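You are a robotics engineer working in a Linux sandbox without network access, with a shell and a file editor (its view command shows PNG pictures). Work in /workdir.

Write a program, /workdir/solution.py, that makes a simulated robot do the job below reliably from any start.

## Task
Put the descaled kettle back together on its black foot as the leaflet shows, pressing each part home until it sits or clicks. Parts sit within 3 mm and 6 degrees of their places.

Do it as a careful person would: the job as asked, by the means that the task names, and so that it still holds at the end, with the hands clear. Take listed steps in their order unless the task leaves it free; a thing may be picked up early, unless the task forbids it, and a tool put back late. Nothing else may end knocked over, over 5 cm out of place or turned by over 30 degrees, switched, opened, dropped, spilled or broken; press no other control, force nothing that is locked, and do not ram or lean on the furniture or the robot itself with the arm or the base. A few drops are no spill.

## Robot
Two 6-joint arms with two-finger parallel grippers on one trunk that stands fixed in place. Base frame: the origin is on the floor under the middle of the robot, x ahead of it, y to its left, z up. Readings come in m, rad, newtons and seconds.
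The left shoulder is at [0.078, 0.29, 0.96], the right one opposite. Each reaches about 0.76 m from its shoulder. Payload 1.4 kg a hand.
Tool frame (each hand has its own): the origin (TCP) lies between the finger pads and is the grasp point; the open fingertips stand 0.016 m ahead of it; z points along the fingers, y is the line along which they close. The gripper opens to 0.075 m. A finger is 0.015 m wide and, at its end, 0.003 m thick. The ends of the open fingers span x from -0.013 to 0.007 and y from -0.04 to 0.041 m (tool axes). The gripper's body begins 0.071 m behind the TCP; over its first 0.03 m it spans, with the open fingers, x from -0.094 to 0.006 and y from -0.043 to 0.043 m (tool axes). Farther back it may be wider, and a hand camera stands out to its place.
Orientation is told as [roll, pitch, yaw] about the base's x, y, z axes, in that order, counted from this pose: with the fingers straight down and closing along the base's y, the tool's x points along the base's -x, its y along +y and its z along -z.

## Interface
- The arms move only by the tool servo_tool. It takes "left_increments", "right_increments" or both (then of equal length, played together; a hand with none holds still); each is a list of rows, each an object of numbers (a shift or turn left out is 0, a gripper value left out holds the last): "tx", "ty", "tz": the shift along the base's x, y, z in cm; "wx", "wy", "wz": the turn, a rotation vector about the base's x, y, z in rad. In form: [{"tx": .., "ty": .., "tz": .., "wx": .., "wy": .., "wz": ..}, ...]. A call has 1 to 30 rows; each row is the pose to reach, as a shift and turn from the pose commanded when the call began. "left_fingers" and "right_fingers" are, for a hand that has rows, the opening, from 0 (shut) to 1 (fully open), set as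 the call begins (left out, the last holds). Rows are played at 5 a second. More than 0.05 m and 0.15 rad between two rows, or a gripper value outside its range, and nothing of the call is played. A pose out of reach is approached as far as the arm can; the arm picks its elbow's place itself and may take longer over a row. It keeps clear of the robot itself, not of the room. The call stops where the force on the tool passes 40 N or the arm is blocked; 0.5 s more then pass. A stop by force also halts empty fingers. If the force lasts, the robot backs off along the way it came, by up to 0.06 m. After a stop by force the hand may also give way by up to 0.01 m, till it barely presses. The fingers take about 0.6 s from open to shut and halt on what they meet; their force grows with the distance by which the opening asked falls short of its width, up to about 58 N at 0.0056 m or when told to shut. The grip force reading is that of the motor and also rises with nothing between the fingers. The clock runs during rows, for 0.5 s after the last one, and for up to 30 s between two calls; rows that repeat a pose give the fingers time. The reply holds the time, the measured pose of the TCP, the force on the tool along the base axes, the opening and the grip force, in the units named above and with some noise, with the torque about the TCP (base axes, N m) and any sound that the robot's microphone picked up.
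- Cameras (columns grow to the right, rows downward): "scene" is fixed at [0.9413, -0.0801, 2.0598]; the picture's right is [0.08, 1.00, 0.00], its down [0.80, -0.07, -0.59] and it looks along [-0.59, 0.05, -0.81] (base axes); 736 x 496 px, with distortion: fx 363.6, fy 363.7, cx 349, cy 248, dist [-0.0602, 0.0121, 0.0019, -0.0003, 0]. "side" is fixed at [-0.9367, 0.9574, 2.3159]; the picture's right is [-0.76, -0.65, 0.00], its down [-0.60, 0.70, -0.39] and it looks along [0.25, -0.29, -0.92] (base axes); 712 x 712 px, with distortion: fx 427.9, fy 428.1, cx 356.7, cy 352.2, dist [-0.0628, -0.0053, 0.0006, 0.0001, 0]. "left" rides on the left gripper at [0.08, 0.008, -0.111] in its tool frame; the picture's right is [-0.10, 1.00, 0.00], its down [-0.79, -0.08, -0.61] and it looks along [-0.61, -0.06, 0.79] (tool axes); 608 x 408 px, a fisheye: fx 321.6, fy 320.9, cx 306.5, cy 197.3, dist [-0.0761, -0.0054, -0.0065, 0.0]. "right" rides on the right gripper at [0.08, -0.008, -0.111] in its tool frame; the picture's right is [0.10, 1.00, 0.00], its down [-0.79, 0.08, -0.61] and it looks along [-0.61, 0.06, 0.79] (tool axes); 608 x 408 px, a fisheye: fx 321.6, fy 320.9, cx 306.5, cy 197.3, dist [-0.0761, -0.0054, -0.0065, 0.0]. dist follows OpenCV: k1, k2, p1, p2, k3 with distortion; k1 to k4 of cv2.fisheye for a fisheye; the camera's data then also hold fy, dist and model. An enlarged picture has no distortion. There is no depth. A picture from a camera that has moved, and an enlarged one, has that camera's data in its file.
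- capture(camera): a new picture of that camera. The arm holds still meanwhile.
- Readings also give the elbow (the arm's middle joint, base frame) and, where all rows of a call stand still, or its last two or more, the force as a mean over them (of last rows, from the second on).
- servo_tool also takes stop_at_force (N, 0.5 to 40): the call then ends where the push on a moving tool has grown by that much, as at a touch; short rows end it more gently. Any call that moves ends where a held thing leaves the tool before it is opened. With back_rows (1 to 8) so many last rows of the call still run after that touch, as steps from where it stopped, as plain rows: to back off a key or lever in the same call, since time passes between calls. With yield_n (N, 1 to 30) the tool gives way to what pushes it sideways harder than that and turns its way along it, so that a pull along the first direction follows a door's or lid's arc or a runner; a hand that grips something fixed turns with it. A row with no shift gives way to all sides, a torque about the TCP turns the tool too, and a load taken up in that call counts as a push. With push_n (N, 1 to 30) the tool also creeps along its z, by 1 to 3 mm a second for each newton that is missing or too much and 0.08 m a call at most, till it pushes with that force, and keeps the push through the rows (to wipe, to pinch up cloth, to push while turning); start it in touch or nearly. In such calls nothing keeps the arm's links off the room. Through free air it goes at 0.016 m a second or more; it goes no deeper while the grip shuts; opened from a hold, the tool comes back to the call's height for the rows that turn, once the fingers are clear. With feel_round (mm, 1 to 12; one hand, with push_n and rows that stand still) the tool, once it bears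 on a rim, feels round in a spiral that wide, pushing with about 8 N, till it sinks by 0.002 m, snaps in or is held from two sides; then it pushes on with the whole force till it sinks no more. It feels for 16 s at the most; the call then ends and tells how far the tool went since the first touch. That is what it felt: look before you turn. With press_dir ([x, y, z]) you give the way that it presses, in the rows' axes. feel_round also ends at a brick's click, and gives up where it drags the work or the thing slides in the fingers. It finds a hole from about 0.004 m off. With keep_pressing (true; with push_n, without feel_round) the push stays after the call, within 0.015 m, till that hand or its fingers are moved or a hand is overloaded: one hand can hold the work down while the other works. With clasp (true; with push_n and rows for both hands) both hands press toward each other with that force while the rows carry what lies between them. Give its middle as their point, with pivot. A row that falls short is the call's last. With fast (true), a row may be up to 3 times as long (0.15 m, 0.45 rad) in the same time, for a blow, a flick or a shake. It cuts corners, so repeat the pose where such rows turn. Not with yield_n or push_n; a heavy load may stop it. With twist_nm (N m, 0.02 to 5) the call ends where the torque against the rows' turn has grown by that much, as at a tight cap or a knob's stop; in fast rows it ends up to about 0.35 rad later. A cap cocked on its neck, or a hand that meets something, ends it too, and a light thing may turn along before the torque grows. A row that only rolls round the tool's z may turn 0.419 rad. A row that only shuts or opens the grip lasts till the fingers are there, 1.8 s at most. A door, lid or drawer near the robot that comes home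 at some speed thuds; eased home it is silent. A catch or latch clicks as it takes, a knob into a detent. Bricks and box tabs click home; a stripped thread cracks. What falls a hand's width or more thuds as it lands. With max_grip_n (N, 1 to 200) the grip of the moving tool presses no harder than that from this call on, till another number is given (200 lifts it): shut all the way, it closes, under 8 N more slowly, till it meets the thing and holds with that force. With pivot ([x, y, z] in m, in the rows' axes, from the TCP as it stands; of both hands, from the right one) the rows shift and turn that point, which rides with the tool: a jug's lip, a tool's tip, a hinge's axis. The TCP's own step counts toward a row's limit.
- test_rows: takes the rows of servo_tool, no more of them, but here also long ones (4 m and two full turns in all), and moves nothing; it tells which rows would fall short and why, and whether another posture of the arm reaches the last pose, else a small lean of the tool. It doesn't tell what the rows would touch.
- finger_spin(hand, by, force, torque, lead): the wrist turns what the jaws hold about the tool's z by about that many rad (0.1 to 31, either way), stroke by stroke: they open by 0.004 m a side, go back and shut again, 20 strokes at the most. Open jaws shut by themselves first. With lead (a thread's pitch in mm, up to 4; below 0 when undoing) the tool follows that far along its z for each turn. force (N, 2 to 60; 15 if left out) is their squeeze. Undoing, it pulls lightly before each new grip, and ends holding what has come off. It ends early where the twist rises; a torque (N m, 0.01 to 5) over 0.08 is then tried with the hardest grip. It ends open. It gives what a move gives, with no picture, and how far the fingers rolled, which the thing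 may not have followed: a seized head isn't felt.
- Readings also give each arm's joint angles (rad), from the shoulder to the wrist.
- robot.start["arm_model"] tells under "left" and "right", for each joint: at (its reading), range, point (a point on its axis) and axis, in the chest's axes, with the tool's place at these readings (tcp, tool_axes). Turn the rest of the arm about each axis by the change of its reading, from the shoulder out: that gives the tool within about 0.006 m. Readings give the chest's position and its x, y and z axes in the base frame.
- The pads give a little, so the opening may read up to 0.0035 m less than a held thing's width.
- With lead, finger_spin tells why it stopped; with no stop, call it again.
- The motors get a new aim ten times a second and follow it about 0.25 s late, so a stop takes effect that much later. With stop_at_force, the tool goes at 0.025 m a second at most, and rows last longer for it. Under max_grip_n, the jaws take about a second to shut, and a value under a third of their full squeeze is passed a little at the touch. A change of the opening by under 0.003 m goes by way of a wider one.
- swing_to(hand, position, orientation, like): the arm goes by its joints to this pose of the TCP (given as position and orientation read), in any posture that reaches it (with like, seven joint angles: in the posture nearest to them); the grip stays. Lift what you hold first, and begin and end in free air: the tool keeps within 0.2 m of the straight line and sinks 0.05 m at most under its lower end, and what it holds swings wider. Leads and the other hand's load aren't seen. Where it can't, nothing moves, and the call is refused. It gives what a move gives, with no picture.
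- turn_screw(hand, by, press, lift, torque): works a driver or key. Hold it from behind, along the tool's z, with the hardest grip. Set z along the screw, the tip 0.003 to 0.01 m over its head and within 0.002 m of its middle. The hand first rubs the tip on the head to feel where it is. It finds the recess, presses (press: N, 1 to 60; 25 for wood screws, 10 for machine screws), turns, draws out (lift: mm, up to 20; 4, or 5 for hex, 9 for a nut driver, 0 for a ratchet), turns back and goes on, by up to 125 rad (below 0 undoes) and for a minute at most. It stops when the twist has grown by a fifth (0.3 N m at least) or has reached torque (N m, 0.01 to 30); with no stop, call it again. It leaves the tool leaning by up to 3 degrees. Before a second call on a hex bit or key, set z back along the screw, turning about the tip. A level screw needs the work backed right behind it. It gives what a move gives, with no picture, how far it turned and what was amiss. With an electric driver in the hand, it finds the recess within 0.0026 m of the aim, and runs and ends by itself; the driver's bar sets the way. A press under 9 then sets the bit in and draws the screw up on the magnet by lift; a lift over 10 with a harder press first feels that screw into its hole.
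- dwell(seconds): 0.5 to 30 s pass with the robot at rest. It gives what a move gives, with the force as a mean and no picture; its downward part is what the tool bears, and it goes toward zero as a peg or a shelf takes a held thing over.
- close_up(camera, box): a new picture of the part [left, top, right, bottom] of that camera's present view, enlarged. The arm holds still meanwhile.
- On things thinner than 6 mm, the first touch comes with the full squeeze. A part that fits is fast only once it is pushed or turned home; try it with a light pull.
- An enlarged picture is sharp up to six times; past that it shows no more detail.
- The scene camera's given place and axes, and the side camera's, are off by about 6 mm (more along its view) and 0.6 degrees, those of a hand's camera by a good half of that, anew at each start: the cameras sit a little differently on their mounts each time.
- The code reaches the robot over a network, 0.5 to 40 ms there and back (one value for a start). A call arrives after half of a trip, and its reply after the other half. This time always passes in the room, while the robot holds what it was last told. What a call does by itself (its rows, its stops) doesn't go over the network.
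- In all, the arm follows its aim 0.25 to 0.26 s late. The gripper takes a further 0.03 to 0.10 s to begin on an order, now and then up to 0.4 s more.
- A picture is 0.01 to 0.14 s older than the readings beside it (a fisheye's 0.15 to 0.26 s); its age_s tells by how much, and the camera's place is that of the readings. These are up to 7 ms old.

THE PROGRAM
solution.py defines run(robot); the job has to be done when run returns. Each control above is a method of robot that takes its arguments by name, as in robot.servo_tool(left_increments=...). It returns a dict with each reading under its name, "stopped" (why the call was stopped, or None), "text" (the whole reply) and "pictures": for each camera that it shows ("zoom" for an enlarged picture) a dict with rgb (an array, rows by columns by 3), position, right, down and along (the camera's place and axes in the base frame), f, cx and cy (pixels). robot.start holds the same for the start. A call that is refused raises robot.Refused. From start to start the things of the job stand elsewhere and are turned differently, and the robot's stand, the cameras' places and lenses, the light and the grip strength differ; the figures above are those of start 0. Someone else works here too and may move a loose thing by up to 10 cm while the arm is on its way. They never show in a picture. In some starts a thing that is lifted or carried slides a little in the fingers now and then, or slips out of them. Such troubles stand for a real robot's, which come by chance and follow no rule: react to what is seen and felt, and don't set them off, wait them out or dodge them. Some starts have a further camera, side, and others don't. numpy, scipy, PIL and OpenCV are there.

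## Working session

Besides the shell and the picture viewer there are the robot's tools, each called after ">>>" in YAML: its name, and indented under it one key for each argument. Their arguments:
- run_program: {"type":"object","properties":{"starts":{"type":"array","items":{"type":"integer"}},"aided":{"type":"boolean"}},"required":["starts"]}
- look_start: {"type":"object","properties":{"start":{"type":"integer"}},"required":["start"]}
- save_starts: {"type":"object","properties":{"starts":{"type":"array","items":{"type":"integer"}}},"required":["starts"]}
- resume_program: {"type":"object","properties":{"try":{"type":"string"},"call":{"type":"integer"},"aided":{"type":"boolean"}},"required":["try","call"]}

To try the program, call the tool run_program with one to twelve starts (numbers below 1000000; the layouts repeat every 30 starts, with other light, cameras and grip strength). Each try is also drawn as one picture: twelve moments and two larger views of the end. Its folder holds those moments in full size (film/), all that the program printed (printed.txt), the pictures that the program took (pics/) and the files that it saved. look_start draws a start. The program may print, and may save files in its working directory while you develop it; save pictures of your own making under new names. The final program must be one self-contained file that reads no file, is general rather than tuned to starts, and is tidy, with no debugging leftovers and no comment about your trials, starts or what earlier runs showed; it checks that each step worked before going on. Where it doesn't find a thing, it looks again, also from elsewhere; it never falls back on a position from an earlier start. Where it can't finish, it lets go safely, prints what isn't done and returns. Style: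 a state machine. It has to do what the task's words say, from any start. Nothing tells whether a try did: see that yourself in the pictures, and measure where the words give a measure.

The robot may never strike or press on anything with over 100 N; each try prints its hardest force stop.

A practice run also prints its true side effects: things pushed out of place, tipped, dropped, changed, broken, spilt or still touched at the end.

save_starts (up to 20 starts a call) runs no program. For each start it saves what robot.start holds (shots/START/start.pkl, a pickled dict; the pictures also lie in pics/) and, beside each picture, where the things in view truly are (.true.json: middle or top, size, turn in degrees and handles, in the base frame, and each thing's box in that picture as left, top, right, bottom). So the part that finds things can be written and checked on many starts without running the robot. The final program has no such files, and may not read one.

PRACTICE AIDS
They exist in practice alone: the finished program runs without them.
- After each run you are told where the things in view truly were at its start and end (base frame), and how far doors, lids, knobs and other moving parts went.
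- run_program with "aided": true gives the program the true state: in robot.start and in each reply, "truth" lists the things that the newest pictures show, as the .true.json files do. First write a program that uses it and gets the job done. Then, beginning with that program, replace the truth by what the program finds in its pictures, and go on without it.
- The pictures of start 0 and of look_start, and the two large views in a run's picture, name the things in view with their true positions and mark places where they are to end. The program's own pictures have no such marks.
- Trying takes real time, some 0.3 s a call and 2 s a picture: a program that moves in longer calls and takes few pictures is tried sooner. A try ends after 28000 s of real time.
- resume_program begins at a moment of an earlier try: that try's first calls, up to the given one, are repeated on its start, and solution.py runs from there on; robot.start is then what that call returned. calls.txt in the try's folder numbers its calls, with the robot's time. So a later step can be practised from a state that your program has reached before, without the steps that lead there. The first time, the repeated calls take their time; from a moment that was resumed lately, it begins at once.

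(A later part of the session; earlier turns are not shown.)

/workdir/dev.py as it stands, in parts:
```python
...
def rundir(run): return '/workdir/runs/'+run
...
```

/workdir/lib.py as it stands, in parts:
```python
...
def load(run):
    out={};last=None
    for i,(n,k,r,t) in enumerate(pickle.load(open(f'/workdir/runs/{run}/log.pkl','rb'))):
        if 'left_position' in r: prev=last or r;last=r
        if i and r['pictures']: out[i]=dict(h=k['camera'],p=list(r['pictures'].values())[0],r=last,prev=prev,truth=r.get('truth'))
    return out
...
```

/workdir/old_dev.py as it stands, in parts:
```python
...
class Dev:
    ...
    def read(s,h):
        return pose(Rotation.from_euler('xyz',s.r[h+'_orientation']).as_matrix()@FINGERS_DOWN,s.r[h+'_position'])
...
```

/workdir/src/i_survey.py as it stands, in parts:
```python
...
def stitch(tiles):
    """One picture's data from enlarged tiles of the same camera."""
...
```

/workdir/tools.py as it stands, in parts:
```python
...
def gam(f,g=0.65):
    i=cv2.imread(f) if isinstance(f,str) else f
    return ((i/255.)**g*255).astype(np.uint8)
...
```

```bash
cd /workdir && cat src/j_room.py; sed -n 1,175p src/g_arm.py; ls runs/037_start20 runs/037_start20/pics | head -30; cat plan.py plan.sh dev.py
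```

```text
# ------------------------------------------------------ clearance and routes

ROUGH_HAND = np.vstack([PALM_BALLS[:16:5] + (0, 0, 0, 0.02), PALM_BALLS[3:13:3] + (0, 0, 0, 0.02), PALM_BALLS[16:],
                        np.array([(x, y, z, r) for y in (-42, 0, 42)
                                  for x, z, r in ((-3, 0, 22), (-18, -35, 32), (-62, -52, 32))]) * MM])


def load_balls(shape, local):
    """Spheres on the skin of a part that rides with the tool."""
    points = carry(local, shape.skin[shape.skin_rank < 160 / len(shape.skin)])
    return np.column_stack([points, np.full(len(points), 0.06 * shape.radius)])


class Room:
    """All that one arm has to keep clear of, as it stands now."""

    WALL = -0.32
    LEAFLET_SLOPE = 0.35
    FAR = 0.016

    def __init__(self, bench, arm, bodies=None, partner=None):
        """By default it holds the parts that are in no hand, and the other arm where it is."""
        self.bench, self.arm = bench, arm
        self.bodies = bench.lying if bodies is None else bodies
        holders = bench.rack.shape.skin[bench.rack.shape.skin[:, 2] > (BOARD[2] + 1) * MM]
        points = np.vstack([carry(bench.rack.T, holders)] + [carry(body.T, body.shape.bulk) for body in self.bodies])
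        self.fine = cKDTree(points)
        self.coarse = cKDTree(points[np.unique(np.round(points / 0.007), axis=0, return_index=True)[1]])
        other = bench.other(arm)
        centres, radii = other.balls(np.array([other.q] if partner is None else partner), ROUGH_HAND)
        stands = [each.chain.points[0] * (1, 1, 0) + EZ * z for each in bench.arms for z in (0.88, 0.94)]
        trunk = [(-0.03, 0, z) for z in np.arange(0.9, 1.4, 0.07)]
        self.centres = np.vstack([centres.reshape(-1, 3), trunk, stands])
        self.radii = np.r_[np.tile(radii, len(centres)) + bench.elbow_room, [0.07] * len(trunk), [0.06] * len(stands)]
        self.movers = len(self.radii) - len(stands) - len(trunk)

    def gaps(self, centres, radii, far=FAR):
        """The least free distance about each set of spheres, told only up to some way off."""
        gaps = centres[..., 2] - self.bench.ground(centres, 0.7 * radii + MM)
        small = radii < 0.008
        for tree, group in ((self.fine, small), (self.coarse, ~small)):
            if group.any():
                near = tree.query(centres[..., group, :], distance_upper_bound=radii[group].max() + far)[0]
                gaps[..., group] = np.minimum(gaps[..., group], near)
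        x, y, z = np.moveaxis(carry(inv(self.bench.rack.T), centres), -1, 0)
        leaflet = np.maximum(Bench.LEAFLET_CORNER[0] + self.LEAFLET_SLOPE * z - x, y - Bench.LEAFLET_CORNER[1])
        return np.minimum((np.minimum(gaps, np.minimum(y - self.WALL, leaflet)) - radii).min(-1), far)

    def clearance(self, q, riders, far=FAR):
        """The same for the whole arm in some postures, with spheres that ride with its tool."""
        centres, radii = self.arm.balls(q, riders)
        large = np.flatnonzero((radii > 0.012) | (np.arange(len(radii)) % 6 == 0))
        apart = np.linalg.norm(centres[..., large, None, :] - self.centres, axis=-1) - self.radii - radii[large, None]
        apart[..., large >= len(riders), self.movers:] = far
        slab = np.linalg.norm(np.maximum(centres[..., ::2] - np.multiply(STAND, MM), 0), axis=-1) - radii - 0.01
        return np.min([self.gaps(centres, radii, far), apart.min((-1, -2)), slab.min(-1)], axis=0)

    def _ways(self, start, end, first, last):
        """Lists of postures from one to another, by ever higher and wider detours."""
        arm = self.arm
        levels = [0] + [level for level in np.arange(0.80, 1.12, 0.025) if level > min(first[2], last[2])]
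        detours = [(max(level - first[2], 0) + max(level - last[2], 0) + (0 if aside is None else 0.02 + abs(aside)),
                    level, aside) for level in levels for aside in (None, 0, -0.06, 0.06, -0.12, 0.12)]
        for _, level, aside in sorted(detours, key=lambda detour: detour[0]):
            rise, sink = (arm.displaced(q, EZ * max(level - place[2], 0)) for q, place in ((start, first), (end, last)))
            corners = [rise] if level > first[2] else []
            if aside is not None:
                middle = (rise + sink) / 2
                corners.append(arm.displaced(middle, np.array([aside, 0, max(level - arm.pose_at(middle)[2, 3], 0)])))
            yield corners + ([sink] if level > last[2] else []) + [end]

    def _passage(self, start, end, riders):
        """Postures that lead from one to another: as low as is safe, and with no load over the open jug."""
        arm = self.arm
        first, last = (arm.pose_at(q)[:3, 3] for q in (start, end))
        at_ends = np.clip(self.clearance(np.array([start, end]), riders), (-0.02, -MM), 6 * MM) - 1.5 * MM
        open_tops = [body.T[:2, 3] for body in self.bodies if arm.held and body.kind.name == "jug"
                     and min(norm(body.T[:2, 3] - place[:2]) for place in (first, last)) > 0.06]
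        best = (np.inf, None)
        for number, corners in enumerate(self._ways(start, end, first, last)):
            if best[0] <= 0.15 * MM * number:
                break
            path = np.vstack([np.linspace(a, b, 2 + int(arm.distance(a, b) / 0.009)) for a, b in zip([start, *corners], corners)])
            places = arm.pose_at(path)[:, :2, 3]
            away = np.linalg.norm(places[:, None] - (first[:2], last[:2]), axis=2)
            free = self.clearance(path, riders)
            if (free >= np.minimum((at_ends + 0.03 * away).min(1), 5 * MM)).all():
                lack = (np.minimum((at_ends + 0.15 * away).min(1), 0.013) - free).clip(0).max()
                over = sum((np.linalg.norm(places - top, axis=1) < np.minimum(0.06 + 0.2 * away.min(1), 0.08)).any()
                           for top in open_tops)
                best = min(best, (lack + (0.15 * number + 6 * over) * MM, corners), key=lambda route: route[0])
        return best[1]

    def _way_out(self, q, riders):
        """Postures that lead by short straight steps from a tight place to where there is more room."""
        arm, corners = self.arm, [q]
        ways = [unit(np.array(way, float)) for way in itertools.product((-1, 0, 1), (-1, 0, 1), (0, 1)) if any(way)]
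        for _ in range(4):
            T, here = arm.pose_at(corners[-1]), self.clearance(corners[-1], riders, 0.04)
            joints, margins = arm.solve(np.array([[shifted(T, way * step * MM) for step in (5, 10, 15, 20)]
                                                  for way in [-T[:3, 2]] + ways]))
            free = np.where(margins > 0.03, self.clearance(joints, riders, 0.04), -1)
            gains = np.where(free.min(1) > min(here - MM, 5 * MM), free[:, -1] - here, 0)
            if gains.max() > MM:
                corners.append(joints[gains.argmax(), -1])
        return corners

    def route(self, end, riders):
        """Postures that lead the arm to another one; failing a plain way, out of tight places first, and then by a high stop."""
        arm = self.arm
        passage = self._passage(arm.q, end, riders)
        if passage or self.clearance(end, riders) < -2.5 * MM:
            return passage
        leaving, arriving = (self._way_out(q, riders) for q in (arm.q, end))
        passage = self._passage(leaving[-1], arriving[-1], riders)
        for stop in [arm.posture(x, y, 1.06, 0, 30) for x in (0.3, 0.42) for y in (0.3, 0.15, 0, -0.15)]:
            halves = passage or [self._passage(a, b, riders) for a, b in ((leaving[-1], stop), (stop, arriving[-1]))]
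            passage = passage or all(halves) and halves[0] + halves[1]
        return leaving[1:] + passage + arriving[-2::-1] if passage else None


# -------------------------------------------------------------------- arms

def finger_balls():
    """Spheres (x, y, z, radius) that fill one finger; the ones farther back are padded."""
    balls, z = [], 14.5
    while z > -66:
        back, inner, outer = (np.interp(-z, -FINGER[:, 0], FINGER[:, k]) for k in (1, 2, 3))
        radius = (outer - inner) / 2
        back = min(back, -7) if z > -48 else -90
        for x in np.linspace(back + radius, FINGER_FRONT - radius, round((FINGER_FRONT - back) / radius / 1.8)):
            balls.append((x, outer - radius, z, radius + max(0, -z - 10) * 0.06))
        z -= 1.5 * radius
    return np.array(balls) * MM


FINGER_BALLS = finger_balls()
PALM_BALLS = np.array([(x, y, -77, 19) for x in (-77, -55, -33, -11) for y in (-32, -11, 11, 32)]
                      + [(-44, 0, z, 38) for z in (-105, -135, -165, -200)]
                      + [(80, 0, -114, 25), (55, 0, -105, 14), (35, 0, -100, 14), (10, 0, -95, 16)]) * MM


def hand_balls(width):
    finger = FINGER_BALLS + (0, width / 2, 0, 0)
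    return np.vstack([finger, finger * (1, -1, 1, 1), PALM_BALLS])


def eased(length, pace):
    """Shares of a way for each row, at no more than a pace: a soft start and a softer end."""
    count = math.ceil(1.75 * length / pace) + 3
    left = 1 - np.arange(1, count + 1) / count
    return 1 - left ** 3 * (4 - 3 * left)


class Lag:
    """How far each joint stays behind its aim: a steady part, and friction against its last move."""

    FRICTION = np.array([4, 14, 6, 3, 5, 6]) * 1e-3
    BOUNDS = np.column_stack([np.full(6, -0.03), 0.3 * FRICTION]), np.column_stack([np.full(6, 0.03), 3.5 * FRICTION])

    def __init__(self):
        self.values = np.column_stack([np.zeros(6), self.FRICTION])
        self.covariance = np.zeros((6, 2, 2))
        self.forget(4)

    def forget(self, amount):
        self.covariance += amount * np.array([np.diag([0.003, 0.07 * friction]) ** 2 for friction in self.FRICTION])

    def expect(self, way):
        return self.values[:, 0] + way * self.values[:, 1]

    def learn(self, way, lag, noise):
        for joint in np.flatnonzero(way):
            row, P = np.array([1, way[joint]]), self.covariance[joint]
            surprise = lag[joint] - row @ self.values[joint]
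            P[0, 0] += max(0, abs(surprise) - 3.5 * noise[joint]) ** 2
            gain = P @ row / (row @ P @ row + noise[joint] ** 2)
            self.values[joint] += gain * surprise
            P -= np.outer(gain, row @ P)
        self.values = np.clip(self.values, *self.BOUNDS)


class Arm:
    """One arm: where it truly is, and how to move it despite friction and play.

    Joint angles are the true ones unless they are called read.
    """

    # How far off the arm's base (shift, turn) and its joints' zeros may be.
    DOUBTS = np.r_[np.array([8, 5, 5]) * MM, np.array([0.2, 0.9, 0.1, 0.4, 0.5, 0.6, 2.2, 1.6, 2.2]) * DEG]
    FLEX = np.array([0, 0.045, 0.07, 0.16, 0, 0]) * DEG
    PLAY = 0.16 * DEG
    SLOP = doubt(2, 0.35)
    STIFFNESS = np.array([65, 65, 65, 22, 9, 9.0])
    # Sets of joints with which a small correction can be made, and how unsteady each joint is (m).
    TEAMS = np.array(list(itertools.product((False, True), repeat=6)))[1:]
    UNSTEADY = np.array([0.4, 0.7, 0.6, 0.35, 0.3, 0.15]) * MM

    def __init__(self, robot, name):
        self.robot, self.name, self.heard = robot, name, Counter()
        self.side = 1 if name == "left" else -1
        start = robot.start
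        self.chain = Chain(start["arm_model"][name], np.array(start["chest position"]))
        self.errors = np.zeros(len(self.DOUBTS))
        self.aim = self._read_pose(start)
        self.lens, self.white = Lens(start["pictures"][name]), np.full(3, 140)
        self.flange = Frame(np.eye(4))
        self.tool = Frame(np.eye(4), self.flange, self.SLOP)
        self.camera = Frame(inv(self.aim) @ given_pose(start["pictures"][name]), self.tool, doubt(3.5, 0.25))
        self.fingers = [Frame(np.eye(4), self.tool, shape=finger_shape(side)) for side in (1, -1)]
        self.hand = self.fingers + [Frame(np.eye(4), self.tool, shape=palm_shape())]
        self.read_joints = self.chain.solve(self.aim)[0]
        self.trail, self.lag = np.zeros(6), Lag()
        self.held, self.adrift = None, False
        self.note(start)

    def _call(self, control, **arguments):
        reply = getattr(self.robot, control)(**arguments)
        for sounds in re.findall("heard: (.*)", reply["text"]):
            self.heard.update(re.findall("[a-z]+", sounds))
        return reply

    def _read_pose(self, reply):
        turn = Rotation.from_euler("xyz", reply[self.name + "_orientation"]).as_matrix()
        return pose(turn @ FINGERS_DOWN, reply[self.name + "_position"])

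    def base(self, errors):
        return shifted(turned(np.eye(4), errors[3:6], self.chain.points[0]), errors[:3])

    def give(self, q, trail):
        """How far flex and play take each joint beyond its reading."""
        torques = self.chain.sag_torques(q)
        load = np.tanh(torques / 0.1)
        return self.FLEX * torques + self.PLAY * (load + (1 - np.abs(load)) * trail)

    def pose_with(self, joints, errors):
        """The tool's pose for joint angles that lack only the errors of their zeros."""
        return self.base(errors) @ self.chain.forward(joints + errors[6:])[0]

    def pose_at(self, q):
        return self.pose_with(q - self.errors[6:], self.errors)

    def solve(self, T):
        q, margin = self.chain.solve(inv(self.base(self.errors)) @ T, self.errors[6:])
        return q + self.errors[6:], margin

    def within_limits(self, q):
        return np.clip(q, *(self.chain.limits + self.errors[6:, None] + (0.03, -0.03)).T)

    def displaced(self, q, shift):
        """Joint angles with the tool shifted, and turned no more than its reach demands."""
        T = shifted(self.pose_at(q), shift)
        across = np.cross(unit((T[:3, 3] - self.chain.points[0]) * (1, 1, 0)), EZ)
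        pitches = np.array([0, 5, -5, 10, -10, 15, 20, -20, 25, 30, 40, 50, 60, 75]) * DEG
        choices, margins = self.solve(np.array([turned(T, across * pitch) for pitch in pitches]))
        return self.within_limits(choices[np.minimum(margins, 0.06).argmax()]) if norm(shift) else q

    def distance(self, start, end):
        """How long a move by the joints is at its fastest stretch, with turns counted as lengths."""
        poses = self.pose_at(np.linspace(start, end, 9))
        turns = rotvec(poses[1:, :3, :3] @ np.swapaxes(poses[:-1, :3, :3], 1, 2))
        return 8 * np.linalg.norm([np.diff(poses[:, :3, 3], axis=0), 0.33 * turns], axis=2).max()

    def note(self, reply):
        """Take in the readings of a reply; the tool's pose is read more finely than the joints are."""
        joints = self.chain.solve(self._read_pose(reply))[0]
        step = joints - self.read_joints
        self.trail = np.clip(self.trail - step / self.PLAY, -1, 1)
        self.reply, self.read_joints = reply, joints
        self.q = joints + self.errors[6:] + self.give(joints, self.trail)
        self.flange.local = self.pose_at(self.q)
        kept = math.exp(-norm(step) / 2)
        self.tool.local = blend(np.eye(4), self.tool.local, kept)
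        self.tool.covariance = 0.92 * kept ** 2 * (self.tool.covariance - self.SLOP) + self.SLOP
        self.width = reply[self.name + "_gripper_width"]
        self.force = np.array(reply[self.name + "_contact_force"])
        for finger, side in zip(self.fingers, (1, -1)):
            finger.local = upright(y=side * self.width / 2)

    def balls(self, q, extra):
        """Centres and radii of spheres about the arm's links and of extra ones that ride with the tool."""
        T, points, axes = self.chain.forward(q)
        base = self.base(self.errors)
        shares = np.array([(0, 2, 1, 0, 0, 0), (0, 1, 2, 0, 0, 0), (0, 0, 3, 0, 0, 0), (0, 0, 2.25, 0.75, 0, 0),
                           (0, 0, 1.5, 1.5, 0, 0), (0, 0, 0.75, 2.25, 0, 0), (0, 0, 0, 3, 0, 0), (0, 0, 0, 0, 0, 3)]) / 3
        wrist_motor = points[..., 4:5, :] + 0.03 * self.side * axes[..., 4:5, :]
        centres = np.concatenate([carry_each(base @ T, extra[:, :3]), carry(base, shares @ points), carry(base, wrist_motor)], -2)
        return centres, np.r_[extra[:, 3], 0.06, 0.06, 0.06, 0.07, 0.065, 0.06, 0.055, 0.065, 0.05]

    def _play(self, aims, width=None, **options):
        """Send commanded poses as rows."""
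        if width is not None:
            options[self.name + "_fingers"] = float(np.clip(width / WIDEST, 0, 1))
        while aims:
runs/037_start20:
calls.txt
film
film.png
pics
printed.txt
solution.py

runs/037_start20/pics:
000_left.json
000_left.png
000_right.json
000_right.png
000_scene.json
000_scene.png
000_side.json
000_side.png
004_zoom.json
004_zoom.png
005_zoom.json
005_zoom.png
006_zoom.json
006_zoom.png
007_zoom.json
007_zoom.png
008_zoom.json
008_zoom.png
009_zoom.json
009_zoom.png
010_zoom.json
exec(open('/workdir/dev.py').read())
def first(s):
    if s>9: return bench_of(s)
    n=min(int(f.split('_')[-1][:-4]) for f in glob.glob('/workdir/runs/023_start%d/state_*.pkl'%s));b=bench_at('023_start%d'%s,n)
    for a in b.arms: a.q=a.parked;a.flange.local=a.pose_at(a.q)
    return b
for s in map(int,sys.argv[1:]):
    t=time.time();b=first(s);b.site=choose_site(b);o=['%d site %s %.0f'%(s,b.site[:2,3],heading(b.site)/DEG)]
    for due in b.parts:
        for k in range(8):
            t0=time.time();p,(c,m,f)=next_move(b,due)
            if not m: o.append('%s NONE at %s up %s %.0fs'%(due.name,due.T[:3,3],due.T[2,:3],time.time()-t0));break
            if not f or m.cost>3.3: o.append('%s%s %s'%(p.kind.name,'' if f else '>%s/%.0f(%.1f %.0fs)'%(m.target.part[:2,3],math.acos(np.clip(m.target.part[2,2],-1,1))/DEG,c,time.time()-t0),mv(m)+(str(carry(inv(m.grasp.tool),m.grasp.point)[::2]/MM) if p.name=='handle' else '')))
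            p.local=m.target.tool@inv(inv(p.T)@m.source.tool)
            if f: break
        due.hang(due.host,due.goal if due.host else b.site);due.seated=True
    print('; '.join(o),'; site %.0fs %dMB'%(time.time()-t,__import__('resource').getrusage(0).ru_maxrss>>10),flush=True)
(timeout 560 python3 plan.py 0 2 4 6 8 10 12 14 > /tmp/p0.txt 2>&1 & timeout 560 python3 plan.py 1 3 5 7 9 17 18 > /tmp/p1.txt 2>&1; wait); cat /tmp/p0.txt /tmp/p1.txt | sed 's/; /\n/g' | grep "site\|NONE\|rror\|line\|$1" | tr '\n' ';' | sed 's/;\([0-9]* site\)/\n\1/g' | sed 's/  */ /g' | cut -c1-330
import os
os.environ.setdefault('OPENBLAS_NUM_THREADS','1');os.environ.setdefault('OMP_NUM_THREADS','1')
import sys,pickle,time,glob,json
for f in sorted(glob.glob('/workdir/src/[a-w]_*.py')): exec(compile(open(f).read(),f,'exec'))
sys.path.insert(0,'/workdir')
from tools import tile,gam,truth,plot
np.set_printoptions(precision=2,suppress=True,linewidth=200)
NAMES={'kettle foot':'foot','control block':'block','heating plate':'plate','seal ring':'seal','limescale filter':'filter','steam pipe':'pipe','water gauge':'gauge','thermostat':'thermostat','steel jug':'jug','kettle handle':'handle','switch block':'switch','pilot lens':'lens','rocker cap':'cap','dished lid':'lid','lid knob':'knob'}
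def draw(pic,bodies,screens=(),g=0.6,crop=True,size=480,flip=True):
    im=gam(pic.levels[0][:,:,::-1],g);bodies=[b for b in bodies if pic.faces(b)]
    P_,_,w=outline_of(pic,bodies,list(screens),3) if bodies else (np.zeros((0,3)),0,[]);u=pic.pixels(P_)
    lo,hi=(np.maximum(u.min(0)-20,0).astype(int),np.minimum(u.max(0)+20,pic.lens.size).astype(int)) if crop and len(u) else (np.zeros(2,int),pic.lens.size)
    im=im[lo[1]:hi[1],lo[0]:hi[0]];k=size/max(im.shape[:2]);im=cv2.resize(im,None,fx=k,fy=k,interpolation=cv2.INTER_CUBIC)
    for (x,y),ww in zip((u-lo+.5)*k-.5,w):
        x,y=int(round(x)),int(round(y))
        if 0<=y<im.shape[0] and 0<=x<im.shape[1]: im[y,x]=(0,255,0) if ww==1 else (255,255,0)
    return np.ascontiguousarray(im[::-1,::-1]) if flip else im
def bench_of(s):
    class R: start=pickle.load(open(f'/workdir/shots/{s}/start.pkl','rb'))
    b=Bench(R);S=pickle.load(open(f'/workdir/runs/009_start{s}/state.pkl','rb'))
    for B,T in zip(b.boards,S['boards']): B.local=T
    for p in b.parts: p.local=S['parts'][p.name];p.known=True
    for a,e,m in zip(b.arms,S['errors'],S['mounts']): a.errors=e;a.camera.local=m;a.q=a.parked;a.flange.local=a.pose_at(a.q)
    return b
def mv(m):
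    if not m: return 'NONE'
    t=lambda s:s and '%.0f/%.0f'%(math.acos(np.clip(-s.tool[2,2],-1,1))/DEG,(s.opening-m.grasp.width)*500)
    return '%s%.1f[%s %s]'%(m.arm.name[0],m.cost,t(m.source),t(m.target))
def dimfit(V,makers,groups,reaches=(2,1.5,1,.7,.5),fixed=(),sig=1.5,spacing=4):
    """V: dict of dims; makers: {key: fn()->Shape}; groups: list of dict(items=[(picture,body,screens)], free=[frames], priors); body.key names its maker."""
    names=[k for k in V if k not in fixed];x0=np.array([V[k] for k in names],float);K=len(names)
    for g in groups: g.setdefault('priors',[f.local for f in g['free']])
    def assign(S):
        for g in groups:
            for _,b,scr in g['items']:
                for x in [b]+list(scr):
                    if getattr(x,'key',None) in S: x.shape=S[x.key]
    for reach in reaches:
        S={};DC={}
        for key,mk in makers.items():
            s0=S[key]=mk();ds=[]
            for k in names:
                for e in (1e-4,-1e-4):
                    V[k]+=e;s=mk();V[k]-=e
                    if len(s.core)==len(s0.core) and np.abs(s.core-s0.core).max()<1e-5: ds.append(((s.core-s0.core)/e,(s.rounding-s0.rounding)/e));break
                else: ds.append((0*s0.core,0*s0.rounding))
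            DC[key]=np.array([d[0] for d in ds]),np.array([d[1] for d in ds])
        assign(S)
        for g in groups: g['m']=[m for m in (Match(p,b,sc,reach*MM,spacing) for p,b,sc in g['items'] if p.faces(b)) if m.count]
        for slack in (.6,.45,.3,.2,.15):
            H0=np.eye(K)/sig**2;g0=(np.array([V[k] for k in names])-x0)/sig**2;back=[]
            for g in groups:
                F=g['free'];n=K+6*len(F);H=np.zeros((n,n));r=np.zeros(n)
                H[K:,K:]=np.linalg.inv(linalg.block_diag(*[f.covariance for f in F]));r[K:]=H[K:,K:]@np.concatenate([offset(p,f.local) for p,f in zip(g['priors'],F)])
                for m in g['m']:
                    pts,gr,res,w=m.pulls(slack);J=np.zeros((m.count,n));b=m.body;T=b.T
                    if getattr(b,'key',None) in DC:
                        out=b.shape.contour(carry(inv(T),m.picture.eye),m.index)[1];dc,dr=DC[b.key]
                        J[:,:K]=((dc[:,m.index]+dr[:,m.index,None]*out)*(gr@T[:3,:3])).sum(2).T
                    for j,f in enumerate(F):
                        sg=(f in b.line())-(f in m.picture.frame.line())
                        if sg: J[:,K+6*j:K+6*j+6]=sg*levers(f,pts,gr)
                    H+=(J.T*w)@J;r+=J.T@(w*res)
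                Hi=np.linalg.inv(H[K:,K:]);H0+=H[:K,:K]-H[:K,K:]@Hi@H[K:,:K];g0+=r[:K]-H[:K,K:]@Hi@r[K:];back.append((Hi,H[K:,:K],r[K:]))
            st=-np.linalg.solve(H0,g0)
            for k,d in zip(names,st): V[k]+=float(d)
            for key,s in S.items(): s.core=s.core+np.tensordot(st,DC[key][0],1);s.rounding=s.rounding+st@DC[key][1]
            for g,(Hi,B,r) in zip(groups,back):
                d=-Hi@(r+B@st)
                for j,f in enumerate(g['free']): f.local=nudged(f.local,d[6*j:6*j+6])
    sd=np.sqrt(np.diag(np.linalg.inv(H0)))
    print(', '.join('%s=%.2f%s'%(k,V[k],'?' if s>.4 else '') for k,s in zip(names,sd)),'|',' '.join('%.0f'%(100*score([m for m in g['m'] if getattr(m.body,'key',None) in S])) for g in groups))
    assign({k:mk() for k,mk in makers.items()})
_src=open('/workdir/src/y_dev.py').read();exec(_src[_src.index('def frames_of'):_src.index('def save')])
_K={};_mk=make_kinds
def make_kinds():
    if not _K: _K.update(_mk())
    return _K
def rundir(run): return '/workdir/runs/'+run
def bench_at(run,call=None,st=None):
    class R: start=pickle.load(open(rundir(run)+'/start.pkl','rb'))
    b=Bench(R);restore(b,st or pickle.load(open(rundir(run)+f'/state_{call}.pkl','rb'))[0]);b.P={p.name:p for p in b.parts};b.robot=None
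    for a in b.arms: a.robot=None
    return b
def load_look(run,n,when='after'):
    D=pickle.load(open(rundir(run)+'/look_%04d.pkl'%n,'rb'));b=bench_at(run,st=D[when]);pics=[]
    for name,j,l in D['pics']:
        a=[a for a in b.arms if a.name==name][0];d=dict(rgb=cv2.imdecode(j,1),f=l['focal'][0],fy=l['focal'][1],cx=l['centre'][0],cy=l['centre'][1],model=l['model'],dist=l['dist'])
        pics.append(Picture(d,a.camera,a.white))
    b.truth=D['truth']
    return b,pics,[b.P.get(k,b.rack) for k in D['bodies']]
def show(run,ns,cols=4,size=450,when='after',crop=False,bare=False):
    ims=[]
    for n in ns:
        b,pics,bodies=load_look(run,n,when)
        for p in pics:
            im=draw(p,[] if bare else bodies,b.screens,size=size,crop=crop);cv2.putText(im,str(n),(4,16),0,.5,(0,0,255),2);ims.append(im)
    cv2.imwrite('/tmp/a.png',tile(ims,min(cols,len(ims)),(size,size)))
def replay(run,n):
    b,pics,bodies=load_look(run,n,'before');arms=[]
    for p in pics:
        a=[a for a in b.arms if a.camera is p.frame][0];a.picture=lambda pts=None,p=p:p;arms.append(a)
    return b,arms,pics,bodies
def f1(v): return '['+' '.join('%.1f'%x for x in v)+']'
def why(room,q,riders,far=.05):
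    centres, radii = room.arm.balls(q, riders)
    large = np.flatnonzero((radii > 0.012) | (np.arange(len(radii)) % 6 == 0))
    apart = np.linalg.norm(centres[..., large, None, :] - room.centres, axis=-1) - room.radii - radii[large, None]
    apart[..., large >= len(riders), room.movers:] = far
    i,j=np.unravel_index(apart.argmin(),apart.shape)
    slab = np.linalg.norm(np.maximum(centres[..., ::2] - np.multiply(STAND, MM), 0), axis=-1) - radii - 0.01
    return 'gap %.1f apart %.1f (own %d/%d other %d/%d) slab %.1f'%(room.gaps(centres,radii,far)/MM,apart.min()/MM,large[i],len(riders),j,room.movers,slab.min()/MM)
def overview_at(run,call):
    from PIL import Image
    more=pickle.load(open(rundir(run)+f'/state_{call}.pkl','rb'))[1];tiles=[]
    for f in sorted(glob.glob(rundir(run)+'/pics/0[01]*_zoom.json')):
        d=json.load(open(f));d['rgb']=np.array(Image.open(f[:-4]+'png').convert('RGB'));tiles.append(d)
    pic=Picture(stitch(tiles),Frame(more['scene']),np.ones(3));pic.white=table_colour([pic]);return pic
```

>>> save_starts:
  starts: [20,21,22,23,24,25,26,27,28,29]

```text
shots/20: start.pkl, pics/000_scene.true.json, pics/000_right.true.json, pics/000_left.true.json, pics/000_side.true.json
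shots/21: start.pkl, pics/000_scene.true.json, pics/000_right.true.json, pics/000_left.true.json, pics/000_side.true.json
shots/22: start.pkl, pics/000_scene.true.json, pics/000_right.true.json, pics/000_left.true.json, pics/000_side.true.json
shots/23: start.pkl, pics/000_scene.true.json, pics/000_right.true.json, pics/000_left.true.json, pics/000_side.true.json
shots/24: start.pkl, pics/000_scene.true.json, pics/000_right.true.json, pics/000_left.true.json, pics/000_side.true.json
shots/25: start.pkl, pics/000_scene.true.json, pics/000_right.true.json, pics/000_left.true.json, pics/000_side.true.json
shots/26: start.pkl, pics/000_scene.true.json, pics/000_right.true.json, pics/000_left.true.json, pics/000_side.true.json
shots/27: start.pkl, pics/000_scene.true.json, pics/000_right.true.json, pics/000_left.true.json, pics/000_side.true.json
shots/28: start.pkl, pics/000_scene.true.json, pics/000_right.true.json, pics/000_left.true.json, pics/000_side.true.json
shots/29: start.pkl, pics/000_scene.true.json, pics/000_right.true.json, pics/000_left.true.json, pics/000_side.true.json
```

```bash
cd /workdir && cat src/i_survey.py; sed -n 1,125p src/h_bench.py; head -30 runs/037_start21/calls.txt | cut -c1-150; grep -n "STAND" src/*.py
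```

```text
# ------------------------------------------------------------------ survey

def stitch(tiles):
    """One picture's data from enlarged tiles of the same camera."""
    focal = min(tile["f"] for tile in tiles)
    lenses = [Lens(tile) for tile in tiles]
    low = np.min([-lens.centre * focal / lens.focal for lens in lenses], axis=0)
    size = np.max([(lens.size - lens.centre) * focal / lens.focal - low for lens in lenses], axis=0).astype(int)
    rgb = np.zeros((size[1], size[0], 3), np.uint8)
    for tile, lens in zip(tiles, lenses):
        warp = np.column_stack([np.diag(focal / lens.focal), -lens.centre * focal / lens.focal - low])
        cv2.warpAffine(np.ascontiguousarray(tile["rgb"], np.uint8), warp, rgb.shape[1::-1], rgb, cv2.INTER_LINEAR,
                       cv2.BORDER_TRANSPARENT)
    return {"rgb": rgb, "f": focal, "cx": -low[0], "cy": -low[1]}


def still(picture, bodies):
    """Pin a picture to its camera's present pose, with the bodies that now may be in its way."""
    camera = Frame(picture.frame.T)
    picture.frame, picture.shade = camera, 0.0
    picture.blinds = [Frame(inv(camera.T) @ body.T, camera, shape=body.shape) for body in bodies]
    return picture


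class Calibration:
    """Pictures from one hand, and the errors of the arm and of the camera's mount that they reveal."""

    SLOP = doubt(0.6, 0.08)

    def __init__(self, arm):
        self.arm, self.mount = arm, arm.camera.local
        self.prior = linalg.block_diag(np.diag(Arm.DOUBTS ** 2), arm.camera.covariance)
        self.values, self.covariance = np.zeros(len(self.prior)), self.prior
        self.views = []

    def camera(self, joints, values):
        return self.arm.pose_with(joints, values[:-6]) @ nudged(self.mount, values[-6:])

    def expect(self, joints):
        """The camera's pose by the present values, and how it changes with them."""
        T = self.camera(joints, self.values)
        steps = np.eye(len(self.values)) * 1e-4
        return T, np.array([offset(T, self.camera(joints, self.values + step)) for step in steps]).T / 1e-4

    def add(self, picture, joints, bodies):
        """Find where a picture was taken from, going by bodies whose places are known."""
        T, A = self.expect(joints)
        camera = picture.frame
        camera.local, camera.covariance = T, A @ self.covariance @ A.T + doubt(3, 0.5)
        sizes = np.sqrt(np.diag(camera.covariance))
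        bodies, edges, guesses = [body for body in bodies if picture.faces(body)], EdgeMap(picture, 1), []
        outline = outline_of(picture, bodies, bodies, 6) if bodies else [()]
        if len(outline[0]) < 60:
            return False
        for roll in np.arange(-round(sizes[5] / 0.009), round(sizes[5] / 0.009) + 1) * 0.025:
            camera.local = nudged(T, np.r_[0, 0, 0, 0, 0, roll])
            shift, worth = edges.slide(*outline, 3 * picture.lens.focal[0] * math.hypot(sizes[3:5].max(), sizes[:2].max() / 0.25))
            middle = picture.pixels(outline[0]).mean(0)
            guesses.append((worth, turned(camera.T, swing(picture.rays(middle + shift), picture.rays(middle)), picture.eye)))
        camera.local = max(guesses, key=lambda guess: guess[0])[1]
        matches, _ = fit([picture], bodies, bodies, [camera], (9, 6, 4, 2.5), [T], 8)
        if score(matches) < 0.28:
            return False
        gain = self.covariance @ A.T @ np.linalg.inv(camera.covariance)
        self.values, self.covariance = self.values + gain @ offset(T, camera.T), self.covariance - gain @ A @ self.covariance
        self.views.append((picture, joints))
        return True

    def linearise(self):
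        """The cameras' poses and their joint covariance as known before any picture."""
        poses, slopes = zip(*[self.expect(joints) for _, joints in self.views])
        A = np.vstack(slopes)
        covariance = A @ self.prior @ A.T + np.kron(np.eye(len(poses)), self.SLOP)
        return poses, A, covariance

    def conclude(self):
        """Hand the errors that explain the cameras' fitted poses to the arm."""
        for _ in range(2):
            poses, A, covariance = self.linearise()
            seen = np.concatenate([offset(T, picture.frame.T) for T, (picture, _) in zip(poses, self.views)])
            self.values = self.prior @ A.T @ np.linalg.solve(covariance, seen + A @ self.values)
        self.arm.errors, self.arm.camera.local = self.values[:-6], nudged(self.mount, self.values[-6:])
        self.arm.note(self.arm.reply)


class Survey:
    """Finds the boards and the parts, and measures the arms against them."""

    # Tool poses from which a hand's camera sees its half of the table: x, y, z, yaw, pitch, lean.
    TOUR = [(0.27, 0.30, 0.98, 0, 4, 0), (0.34, 0.38, 0.94, -45, 0, -15), (0.46, 0.38, 0.93, -85, 20, 0),
            (0.55, 0.32, 0.93, -108, 32, 0), (0.46, 0.14, 0.93, 85, 18, 0), (0.34, 0.10, 0.93, 45, 0, 15),
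            (0.28, 0.14, 0.94, -20, -8, 0)]
    # Large and plainly coloured parts are looked for first, so that they cannot be taken for the others.
    ORDER = "gauge pipe seal jug lid foot plate handle knob cap thermostat lens filter block switch".split()
    SURE, LIKELY = 0.52, 0.42

    def __init__(self, bench):
        self.bench = bench
        self.scene = Frame(given_pose(bench.robot.start["pictures"]["scene"]), None, doubt(6, 0.6))

    def overview(self, detail=1.4):
        """A picture of the whole work zone from the fixed camera, enlarged to so many pixels to the millimetre."""
        robot = self.bench.robot
        lens = Lens(robot.start["pictures"]["scene"])
        zone = np.array(list(itertools.product(*(np.arange(*span, 0.03) for span in ZONE), (TABLE_TOP, TABLE_TOP + 0.1))))
        pixels = np.clip(lens.pixels(carry(inv(self.scene.T), zone)), 0, lens.size - 1)
        size = lens.size / np.clip(detail / MM * norm(self.scene.T[:3, 3] - zone.mean(0)) / lens.focal[0], 1.2, 6)
        tiles = []
        for cell in np.unique((pixels - pixels.min(0)) // (size - 8), axis=0):
            low = np.clip(pixels.min(0) + cell * (size - 8) - 4, 0, lens.size - 1 - size)
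            tiles.append(robot.close_up(camera="scene", box=[int(value) for value in (*low, *(low + size))])["pictures"]["zoom"])
        picture = Picture(stitch(tiles), self.scene, np.ones(3))
        picture.white = table_colour([picture])
        return still(picture, [piece for arm in self.bench.arms for piece in arm.hand])

    def tour(self, arm):
        """Pictures of the table from one hand, each with the joint angles at which it was taken."""
        views = []
        for stop in self.TOUR:
            arm.sweep([arm.posture(*stop)], WIDEST)
            views.append((still(arm.picture(), arm.hand), arm.q - arm.errors[6:]))
        arm.white = table_colour([picture for picture, _ in views])
        for picture, _ in views:
            picture.white = arm.white
        return views

    @staticmethod
    def measure_mount(arm):
        """Find how the camera sits on the hand, from where it sees the fingers as they open."""
        camera, given = arm.camera, arm.camera.local
        corners = np.array([(x, y, z) for x, z in ((-14, 22), (8, -40)) for y in (-45, 45)]) * MM
        for width in (0.012, 0.04, 0.07):
            arm.set_fingers(width)
            picture = arm.picture(carry(arm.tool.T, corners))
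            prior = camera.local
            if prior is given:
                outline = outline_of(picture, arm.fingers, arm.hand, 4)
                shift, _ = EdgeMap(picture, 1).slide(*outline, 11 * MM * picture.scale(arm.tool.T[:3, 3]))
                tips = arm.tool.T[:3, 3]
                seen = picture.eye + picture.rays(picture.pixels(tips) + shift) * norm(tips - picture.eye)
                camera.hang(arm.tool, shifted(camera.T, tips - seen))
            _, covariance = fit([picture], arm.fingers, arm.hand, [camera], (3, 2, 1.2, 0.8), [prior])
            camera.covariance = covariance + doubt(0.15, 0.02)

    def adjust(self, overview, calibrations, reaches):
        """Fit all cameras and all known bodies at once."""
        bench = self.bench
        pictures, priors, blocks = [overview], [self.scene.T], [self.scene.covariance]
        means = [np.zeros(6)]
        for calibration in calibrations:
            poses, A, covariance = calibration.linearise()
            pictures += [picture for picture, _ in calibration.views]
            priors += poses
            means.append(-A @ calibration.values)
            blocks.append(covariance)
        bodies = bench.fixtures
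        for board in bench.boards:
            priors.append(upright(*board.T[:2, 3], TABLE_TOP, heading(board.T)))
            blocks.append(doubt((20, 20, 0.05), (0.02, 0.02, 4)))
        for part in bench.known:
            rest = bench.rest_of(part.kind, part.T, 15)
            priors.append(part.T if rest is None else rest)
            blocks.append(doubt(8, 6) if rest is None else into(rest, doubt(8, (2.5, 2.5, 6))))
        fit(pictures, bodies, bodies, [picture.frame for picture in pictures] + bodies, reaches, priors, 8,
            linalg.block_diag(*blocks), np.concatenate(means + [np.zeros(6 * len(bodies))]))
        for calibration in calibrations:
            calibration.conclude()
        return pictures

    def search(self, part, scans, count, every_rest):
        """Look for a part in each scan, and try what turns up against all the pictures."""
        bench, pictures, best = self.bench, [scan.picture for scan in scans], (0.0, None)
        holder = HOLDERS.get(part.kind.name)

        def guesses():
            if holder:
                yield bench.rack.T @ upright(*np.array([*holder[:2], BOARD[2]]) * MM)
            for rests, scan in itertools.product([part.kind.usual_rests] + [part.kind.rests] * every_rest, scans):
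                yield from [T for _, T in scan.find(part.kind, rests, count)[:2]]

        for T in guesses():
            body = Frame(T, None, doubt(3, 4), part.shape)
            fit(pictures, [body], bench.fixtures, [body], (4, 2.5, 1.5, 1), spacing=3)
            if bench.may_lie(part.kind, body.middle):
                best = max(best, (verdict(pictures, body, bench.fixtures), body.T), key=lambda result: result[0])
            if best[0] > self.SURE:
                break
        return best

    def in_order(self):
        return sorted([part for part in self.bench.parts if not part.known], key=lambda part: self.ORDER.index(part.kind.name))

    def gather(self, scans, needed, count, every_rest=False):
        for part in self.in_order():
            worth, T = self.search(part, scans, count, every_rest)
            if worth > needed:
                part.hang(None, T)
                part.known = True
                settle_twins([scan.picture for scan in scans], part, self.bench.fixtures)

    def run(self):
        bench = self.bench
        for arm in bench.arms:
            arm.sweep([arm.parked])
        overview = self.overview()
        scan = Scan(bench, overview)
        for board, side in zip(bench.boards, (-1, 1)):
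            scan.find_board(board, side)
        self.adjust(overview, [], (5, 3, 2))
        self.gather([Scan(bench, overview)], self.SURE, 6)
        calibrations = []
        for arm in bench.arms:
            views = self.tour(arm)
            self.measure_mount(arm)
            arm.sweep([arm.parked])
            calibration = Calibration(arm)
            for _ in range(2):
                views = [view for view in views if not calibration.add(*view, bench.fixtures)]
            if len(calibration.views) < 3:
                raise Setback(f"the {arm.name} hand's pictures do not agree with the overview")
            calibrations.append(calibration)
        self.adjust(overview, calibrations, (6, 4, 3))
        pictures = self.adjust(overview, calibrations, (2, 1.5))
        self.scene.local = overview.frame.T
        for part in bench.known:
            part.known = verdict(pictures, part, bench.fixtures) > self.LIKELY
        if self.in_order():
            scans = [Scan(bench, picture) for picture in pictures]
            self.gather(scans, self.SURE, 3)
            self.gather(scans, self.LIKELY, 3, every_rest=True)
        for part in bench.known:
            part.last_sight = part.middle, min(verdict([overview], part, bench.fixtures), 0.5)


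# ------------------------------------------------------------ the workplace

ZONE = np.array([(0.16, 0.78), (-0.72, 0.68)])
# Front and top (mm) of the slab that carries the arms.
STAND = (170, 860)


class Part(Frame):
    def __init__(self, name, kind, host, seat):
        super().__init__(np.eye(4), None, doubt((2, 2, 0.3), (0.1, 0.1, 1.5)), kind.shape)
        self.name, self.kind, self.host = name, kind, host
        self.seat = upright(*np.multiply(seat, MM)) if host else None
        self.known = self.pushed = self.seated = False
        self.spurned, self.last_sight = [], (np.zeros(3), 0.0)

    @property
    def goal(self):
        return self.host.T @ self.seat

    def goal_near(self, T):
        """Of the seated poses that look alike, the one nearest to T."""
        return self.kind.nearest(self.goal, T)

    def seat_near(self):
        """The same for where the part is, in its host's frame."""
        return inv(self.host.T) @ self.goal_near(self.T)

    def miss(self):
        """Shift and turn from the part's seat to where it is."""
        return gap(self.goal_near(self.T), self.T)

    def within(self, height, aside, degrees):
        """Whether the part is that near to its seat."""
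        shift, turn = self.miss()
        return shift[2] < height and norm(shift[:2]) < aside and norm(turn) < degrees * DEG

    @property
    def entered(self):
        return self.host is not None and self.within(self.kind.inside, 4 * MM, 9)


class Bench:
    """What the robot believes about the table, the boards, the parts and its own arms."""

    # The room on the table and the leaflet's near left corner, from the middle of the board with the holders.
    ROOM = np.array([(-0.198, 0.31), (-0.285, 0.85)])
    LEAFLET_CORNER = np.array([0.235, 0.36])

    def __init__(self, robot):
        self.robot = robot
        self.arms = [Arm(robot, name) for name in ("left", "right")]
        self.rack = Frame(np.eye(4), shape=board_shape(HOLDERS.values()))
        self.boards = [self.rack, Frame(np.eye(4), shape=board_shape())]
        self.stand = Frame(np.eye(4), shape=Shape(40).box("any", (-90, STAND[0]), (-460, 460), (780, STAND[1])).finish())
        kinds, named = make_kinds(), {}
        for name, kind, host, seat in LEAFLET:
            named[name] = Part(name, kinds[kind], named.get(host), seat)
        self.kinds, self.parts, self.foot = kinds, list(named.values()), named["foot"]
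        self.site, self.elbow_room, self.catches_given_up = None, 0.022, 0

    @property
    def due(self):
        return next((part for part in self.parts if not part.seated), None)

    @property
    def known(self):
        return [part for part in self.parts if part.known and (self.foot.known or self.foot not in part.line())]

    @property
    def lying(self):
        return [part for part in self.known if not self.holder(part)]

    def heard(self, sound):
        return sum(arm.heard[sound] for arm in self.arms)

    def open_catches(self, part=None):
        """How many catches of the seated parts, and of a further one, have not been heard to take, or have given way since."""
        shut = self.heard("snap") - self.heard("pop") + self.catches_given_up
        return sum(each.kind.catch > 0 for each in self.parts if each.seated or each is part) - shut

    def clicked(self, part):
        return part.kind.catch > 0 and self.open_catches(part) <= 0

    def buried(self, part):
        """Whether a part lies under the heating plate."""
        return any(each.seated and each.kind.name == "plate" for each in self.parts[self.parts.index(part) + 1:])

    def holder(self, part):
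        return next((arm for arm in self.arms if arm.tool in part.line()), None)

    def finals(self, site):
        """Each part's pose in the finished kettle, with the foot at a site unless it stands in place already."""
        poses = {}
        for part in self.parts:
            poses[part] = part.T if part.seated else poses[part.host] @ part.seat if part.host else site
        return poses

    def kettle_at(self, site):
        """Points on the finished kettle."""
        return np.vstack([carry(T, part.shape.skin[part.shape.skin_rank < 0.1]) for part, T in self.finals(site).items()])

    @property
    def fixtures(self):
        return self.boards + self.known

    @property
    def screens(self):
        return self.fixtures + [piece for arm in self.arms for piece in arm.hand] + [self.stand]

    def in_zone(self, points, margin=-0.004):
        """Which points lie over the part of the table where the job's things may be."""
        own = carry(inv(self.rack.T), points)[..., :2]
        clear = (own[..., 0] < self.LEAFLET_CORNER[0] - 0.014 - margin) | (own[..., 1] > self.LEAFLET_CORNER[1] + margin)
        return clear & ((own > self.ROOM[:, 0] + margin) & (own < self.ROOM[:, 1] - margin)).all(-1)

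    def may_lie(self, kind, point):
        """Whether a further part of a kind may lie at a point."""
        return self.in_zone(point) and all(norm(point - part.middle) > 1.5 * kind.girth
                                           for part in self.known if part.kind is kind)

    def other(self, arm):
        return self.arms[1 - self.arms.index(arm)]

1 4.5 s servo_tool
2 8.0 s servo_tool
3 8.0 s close_up
4 8.1 s close_up
5 8.1 s close_up
6 8.2 s close_up
7 8.2 s close_up
8 8.2 s close_up
9 8.3 s close_up
10 8.3 s close_up
11 8.4 s close_up
12 8.4 s close_up
13 8.4 s close_up
14 8.5 s close_up
15 17.5 s servo_tool
16 17.6 s capture
17 21.1 s servo_tool
18 21.1 s capture
19 24.9 s servo_tool
20 24.9 s capture
21 27.5 s servo_tool
22 27.5 s capture
23 34.1 s servo_tool
24 38.4 s servo_tool
25 38.4 s capture
26 42.2 s servo_tool
27 42.2 s capture
28 46.8 s servo_tool
29 46.8 s capture
30 48.1 s servo_tool
src/h_bench.py:7:STAND = (170, 860)
src/h_bench.py:56:        self.stand = Frame(np.eye(4), shape=Shape(40).box("any", (-90, STAND[0]), (-460, 460), (780, STAND[1])).finish())
src/j_room.py:57:        slab = np.linalg.norm(np.maximum(centres[..., ::2] - np.multiply(STAND, MM), 0), axis=-1) - radii - 0.01
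```

```bash
cd /workdir && python3 - <<'E'
exec(open('dev.py').read())
from PIL import Image
ims=[]
for s in (20,21,23,24,26,27):
    tiles=[]
    for f in sorted(glob.glob(rundir('037_start%d'%s)+'/pics/0[01]*_zoom.json')):
        d=json.load(open(f));d['rgb']=np.array(Image.open(f[:-4]+'png').convert('RGB'));tiles.append(d)
    im=stitch(tiles)['rgb'][:,:,::-1];k=900/im.shape[1];im=gam(cv2.resize(np.ascontiguousarray(im),None,fx=k,fy=k,interpolation=cv2.INTER_AREA),.7);cv2.putText(im,str(s),(4,26),0,1,(0,0,255),2);ims.append(im[:480])
h=min(i.shape[0] for i in ims)
cv2.imwrite('/tmp/a.png',np.vstack([np.hstack([i[:h,:899] for i in ims[k:k+2]]) for k in (0,2,4)]))
E
```

```text
(no output)
```

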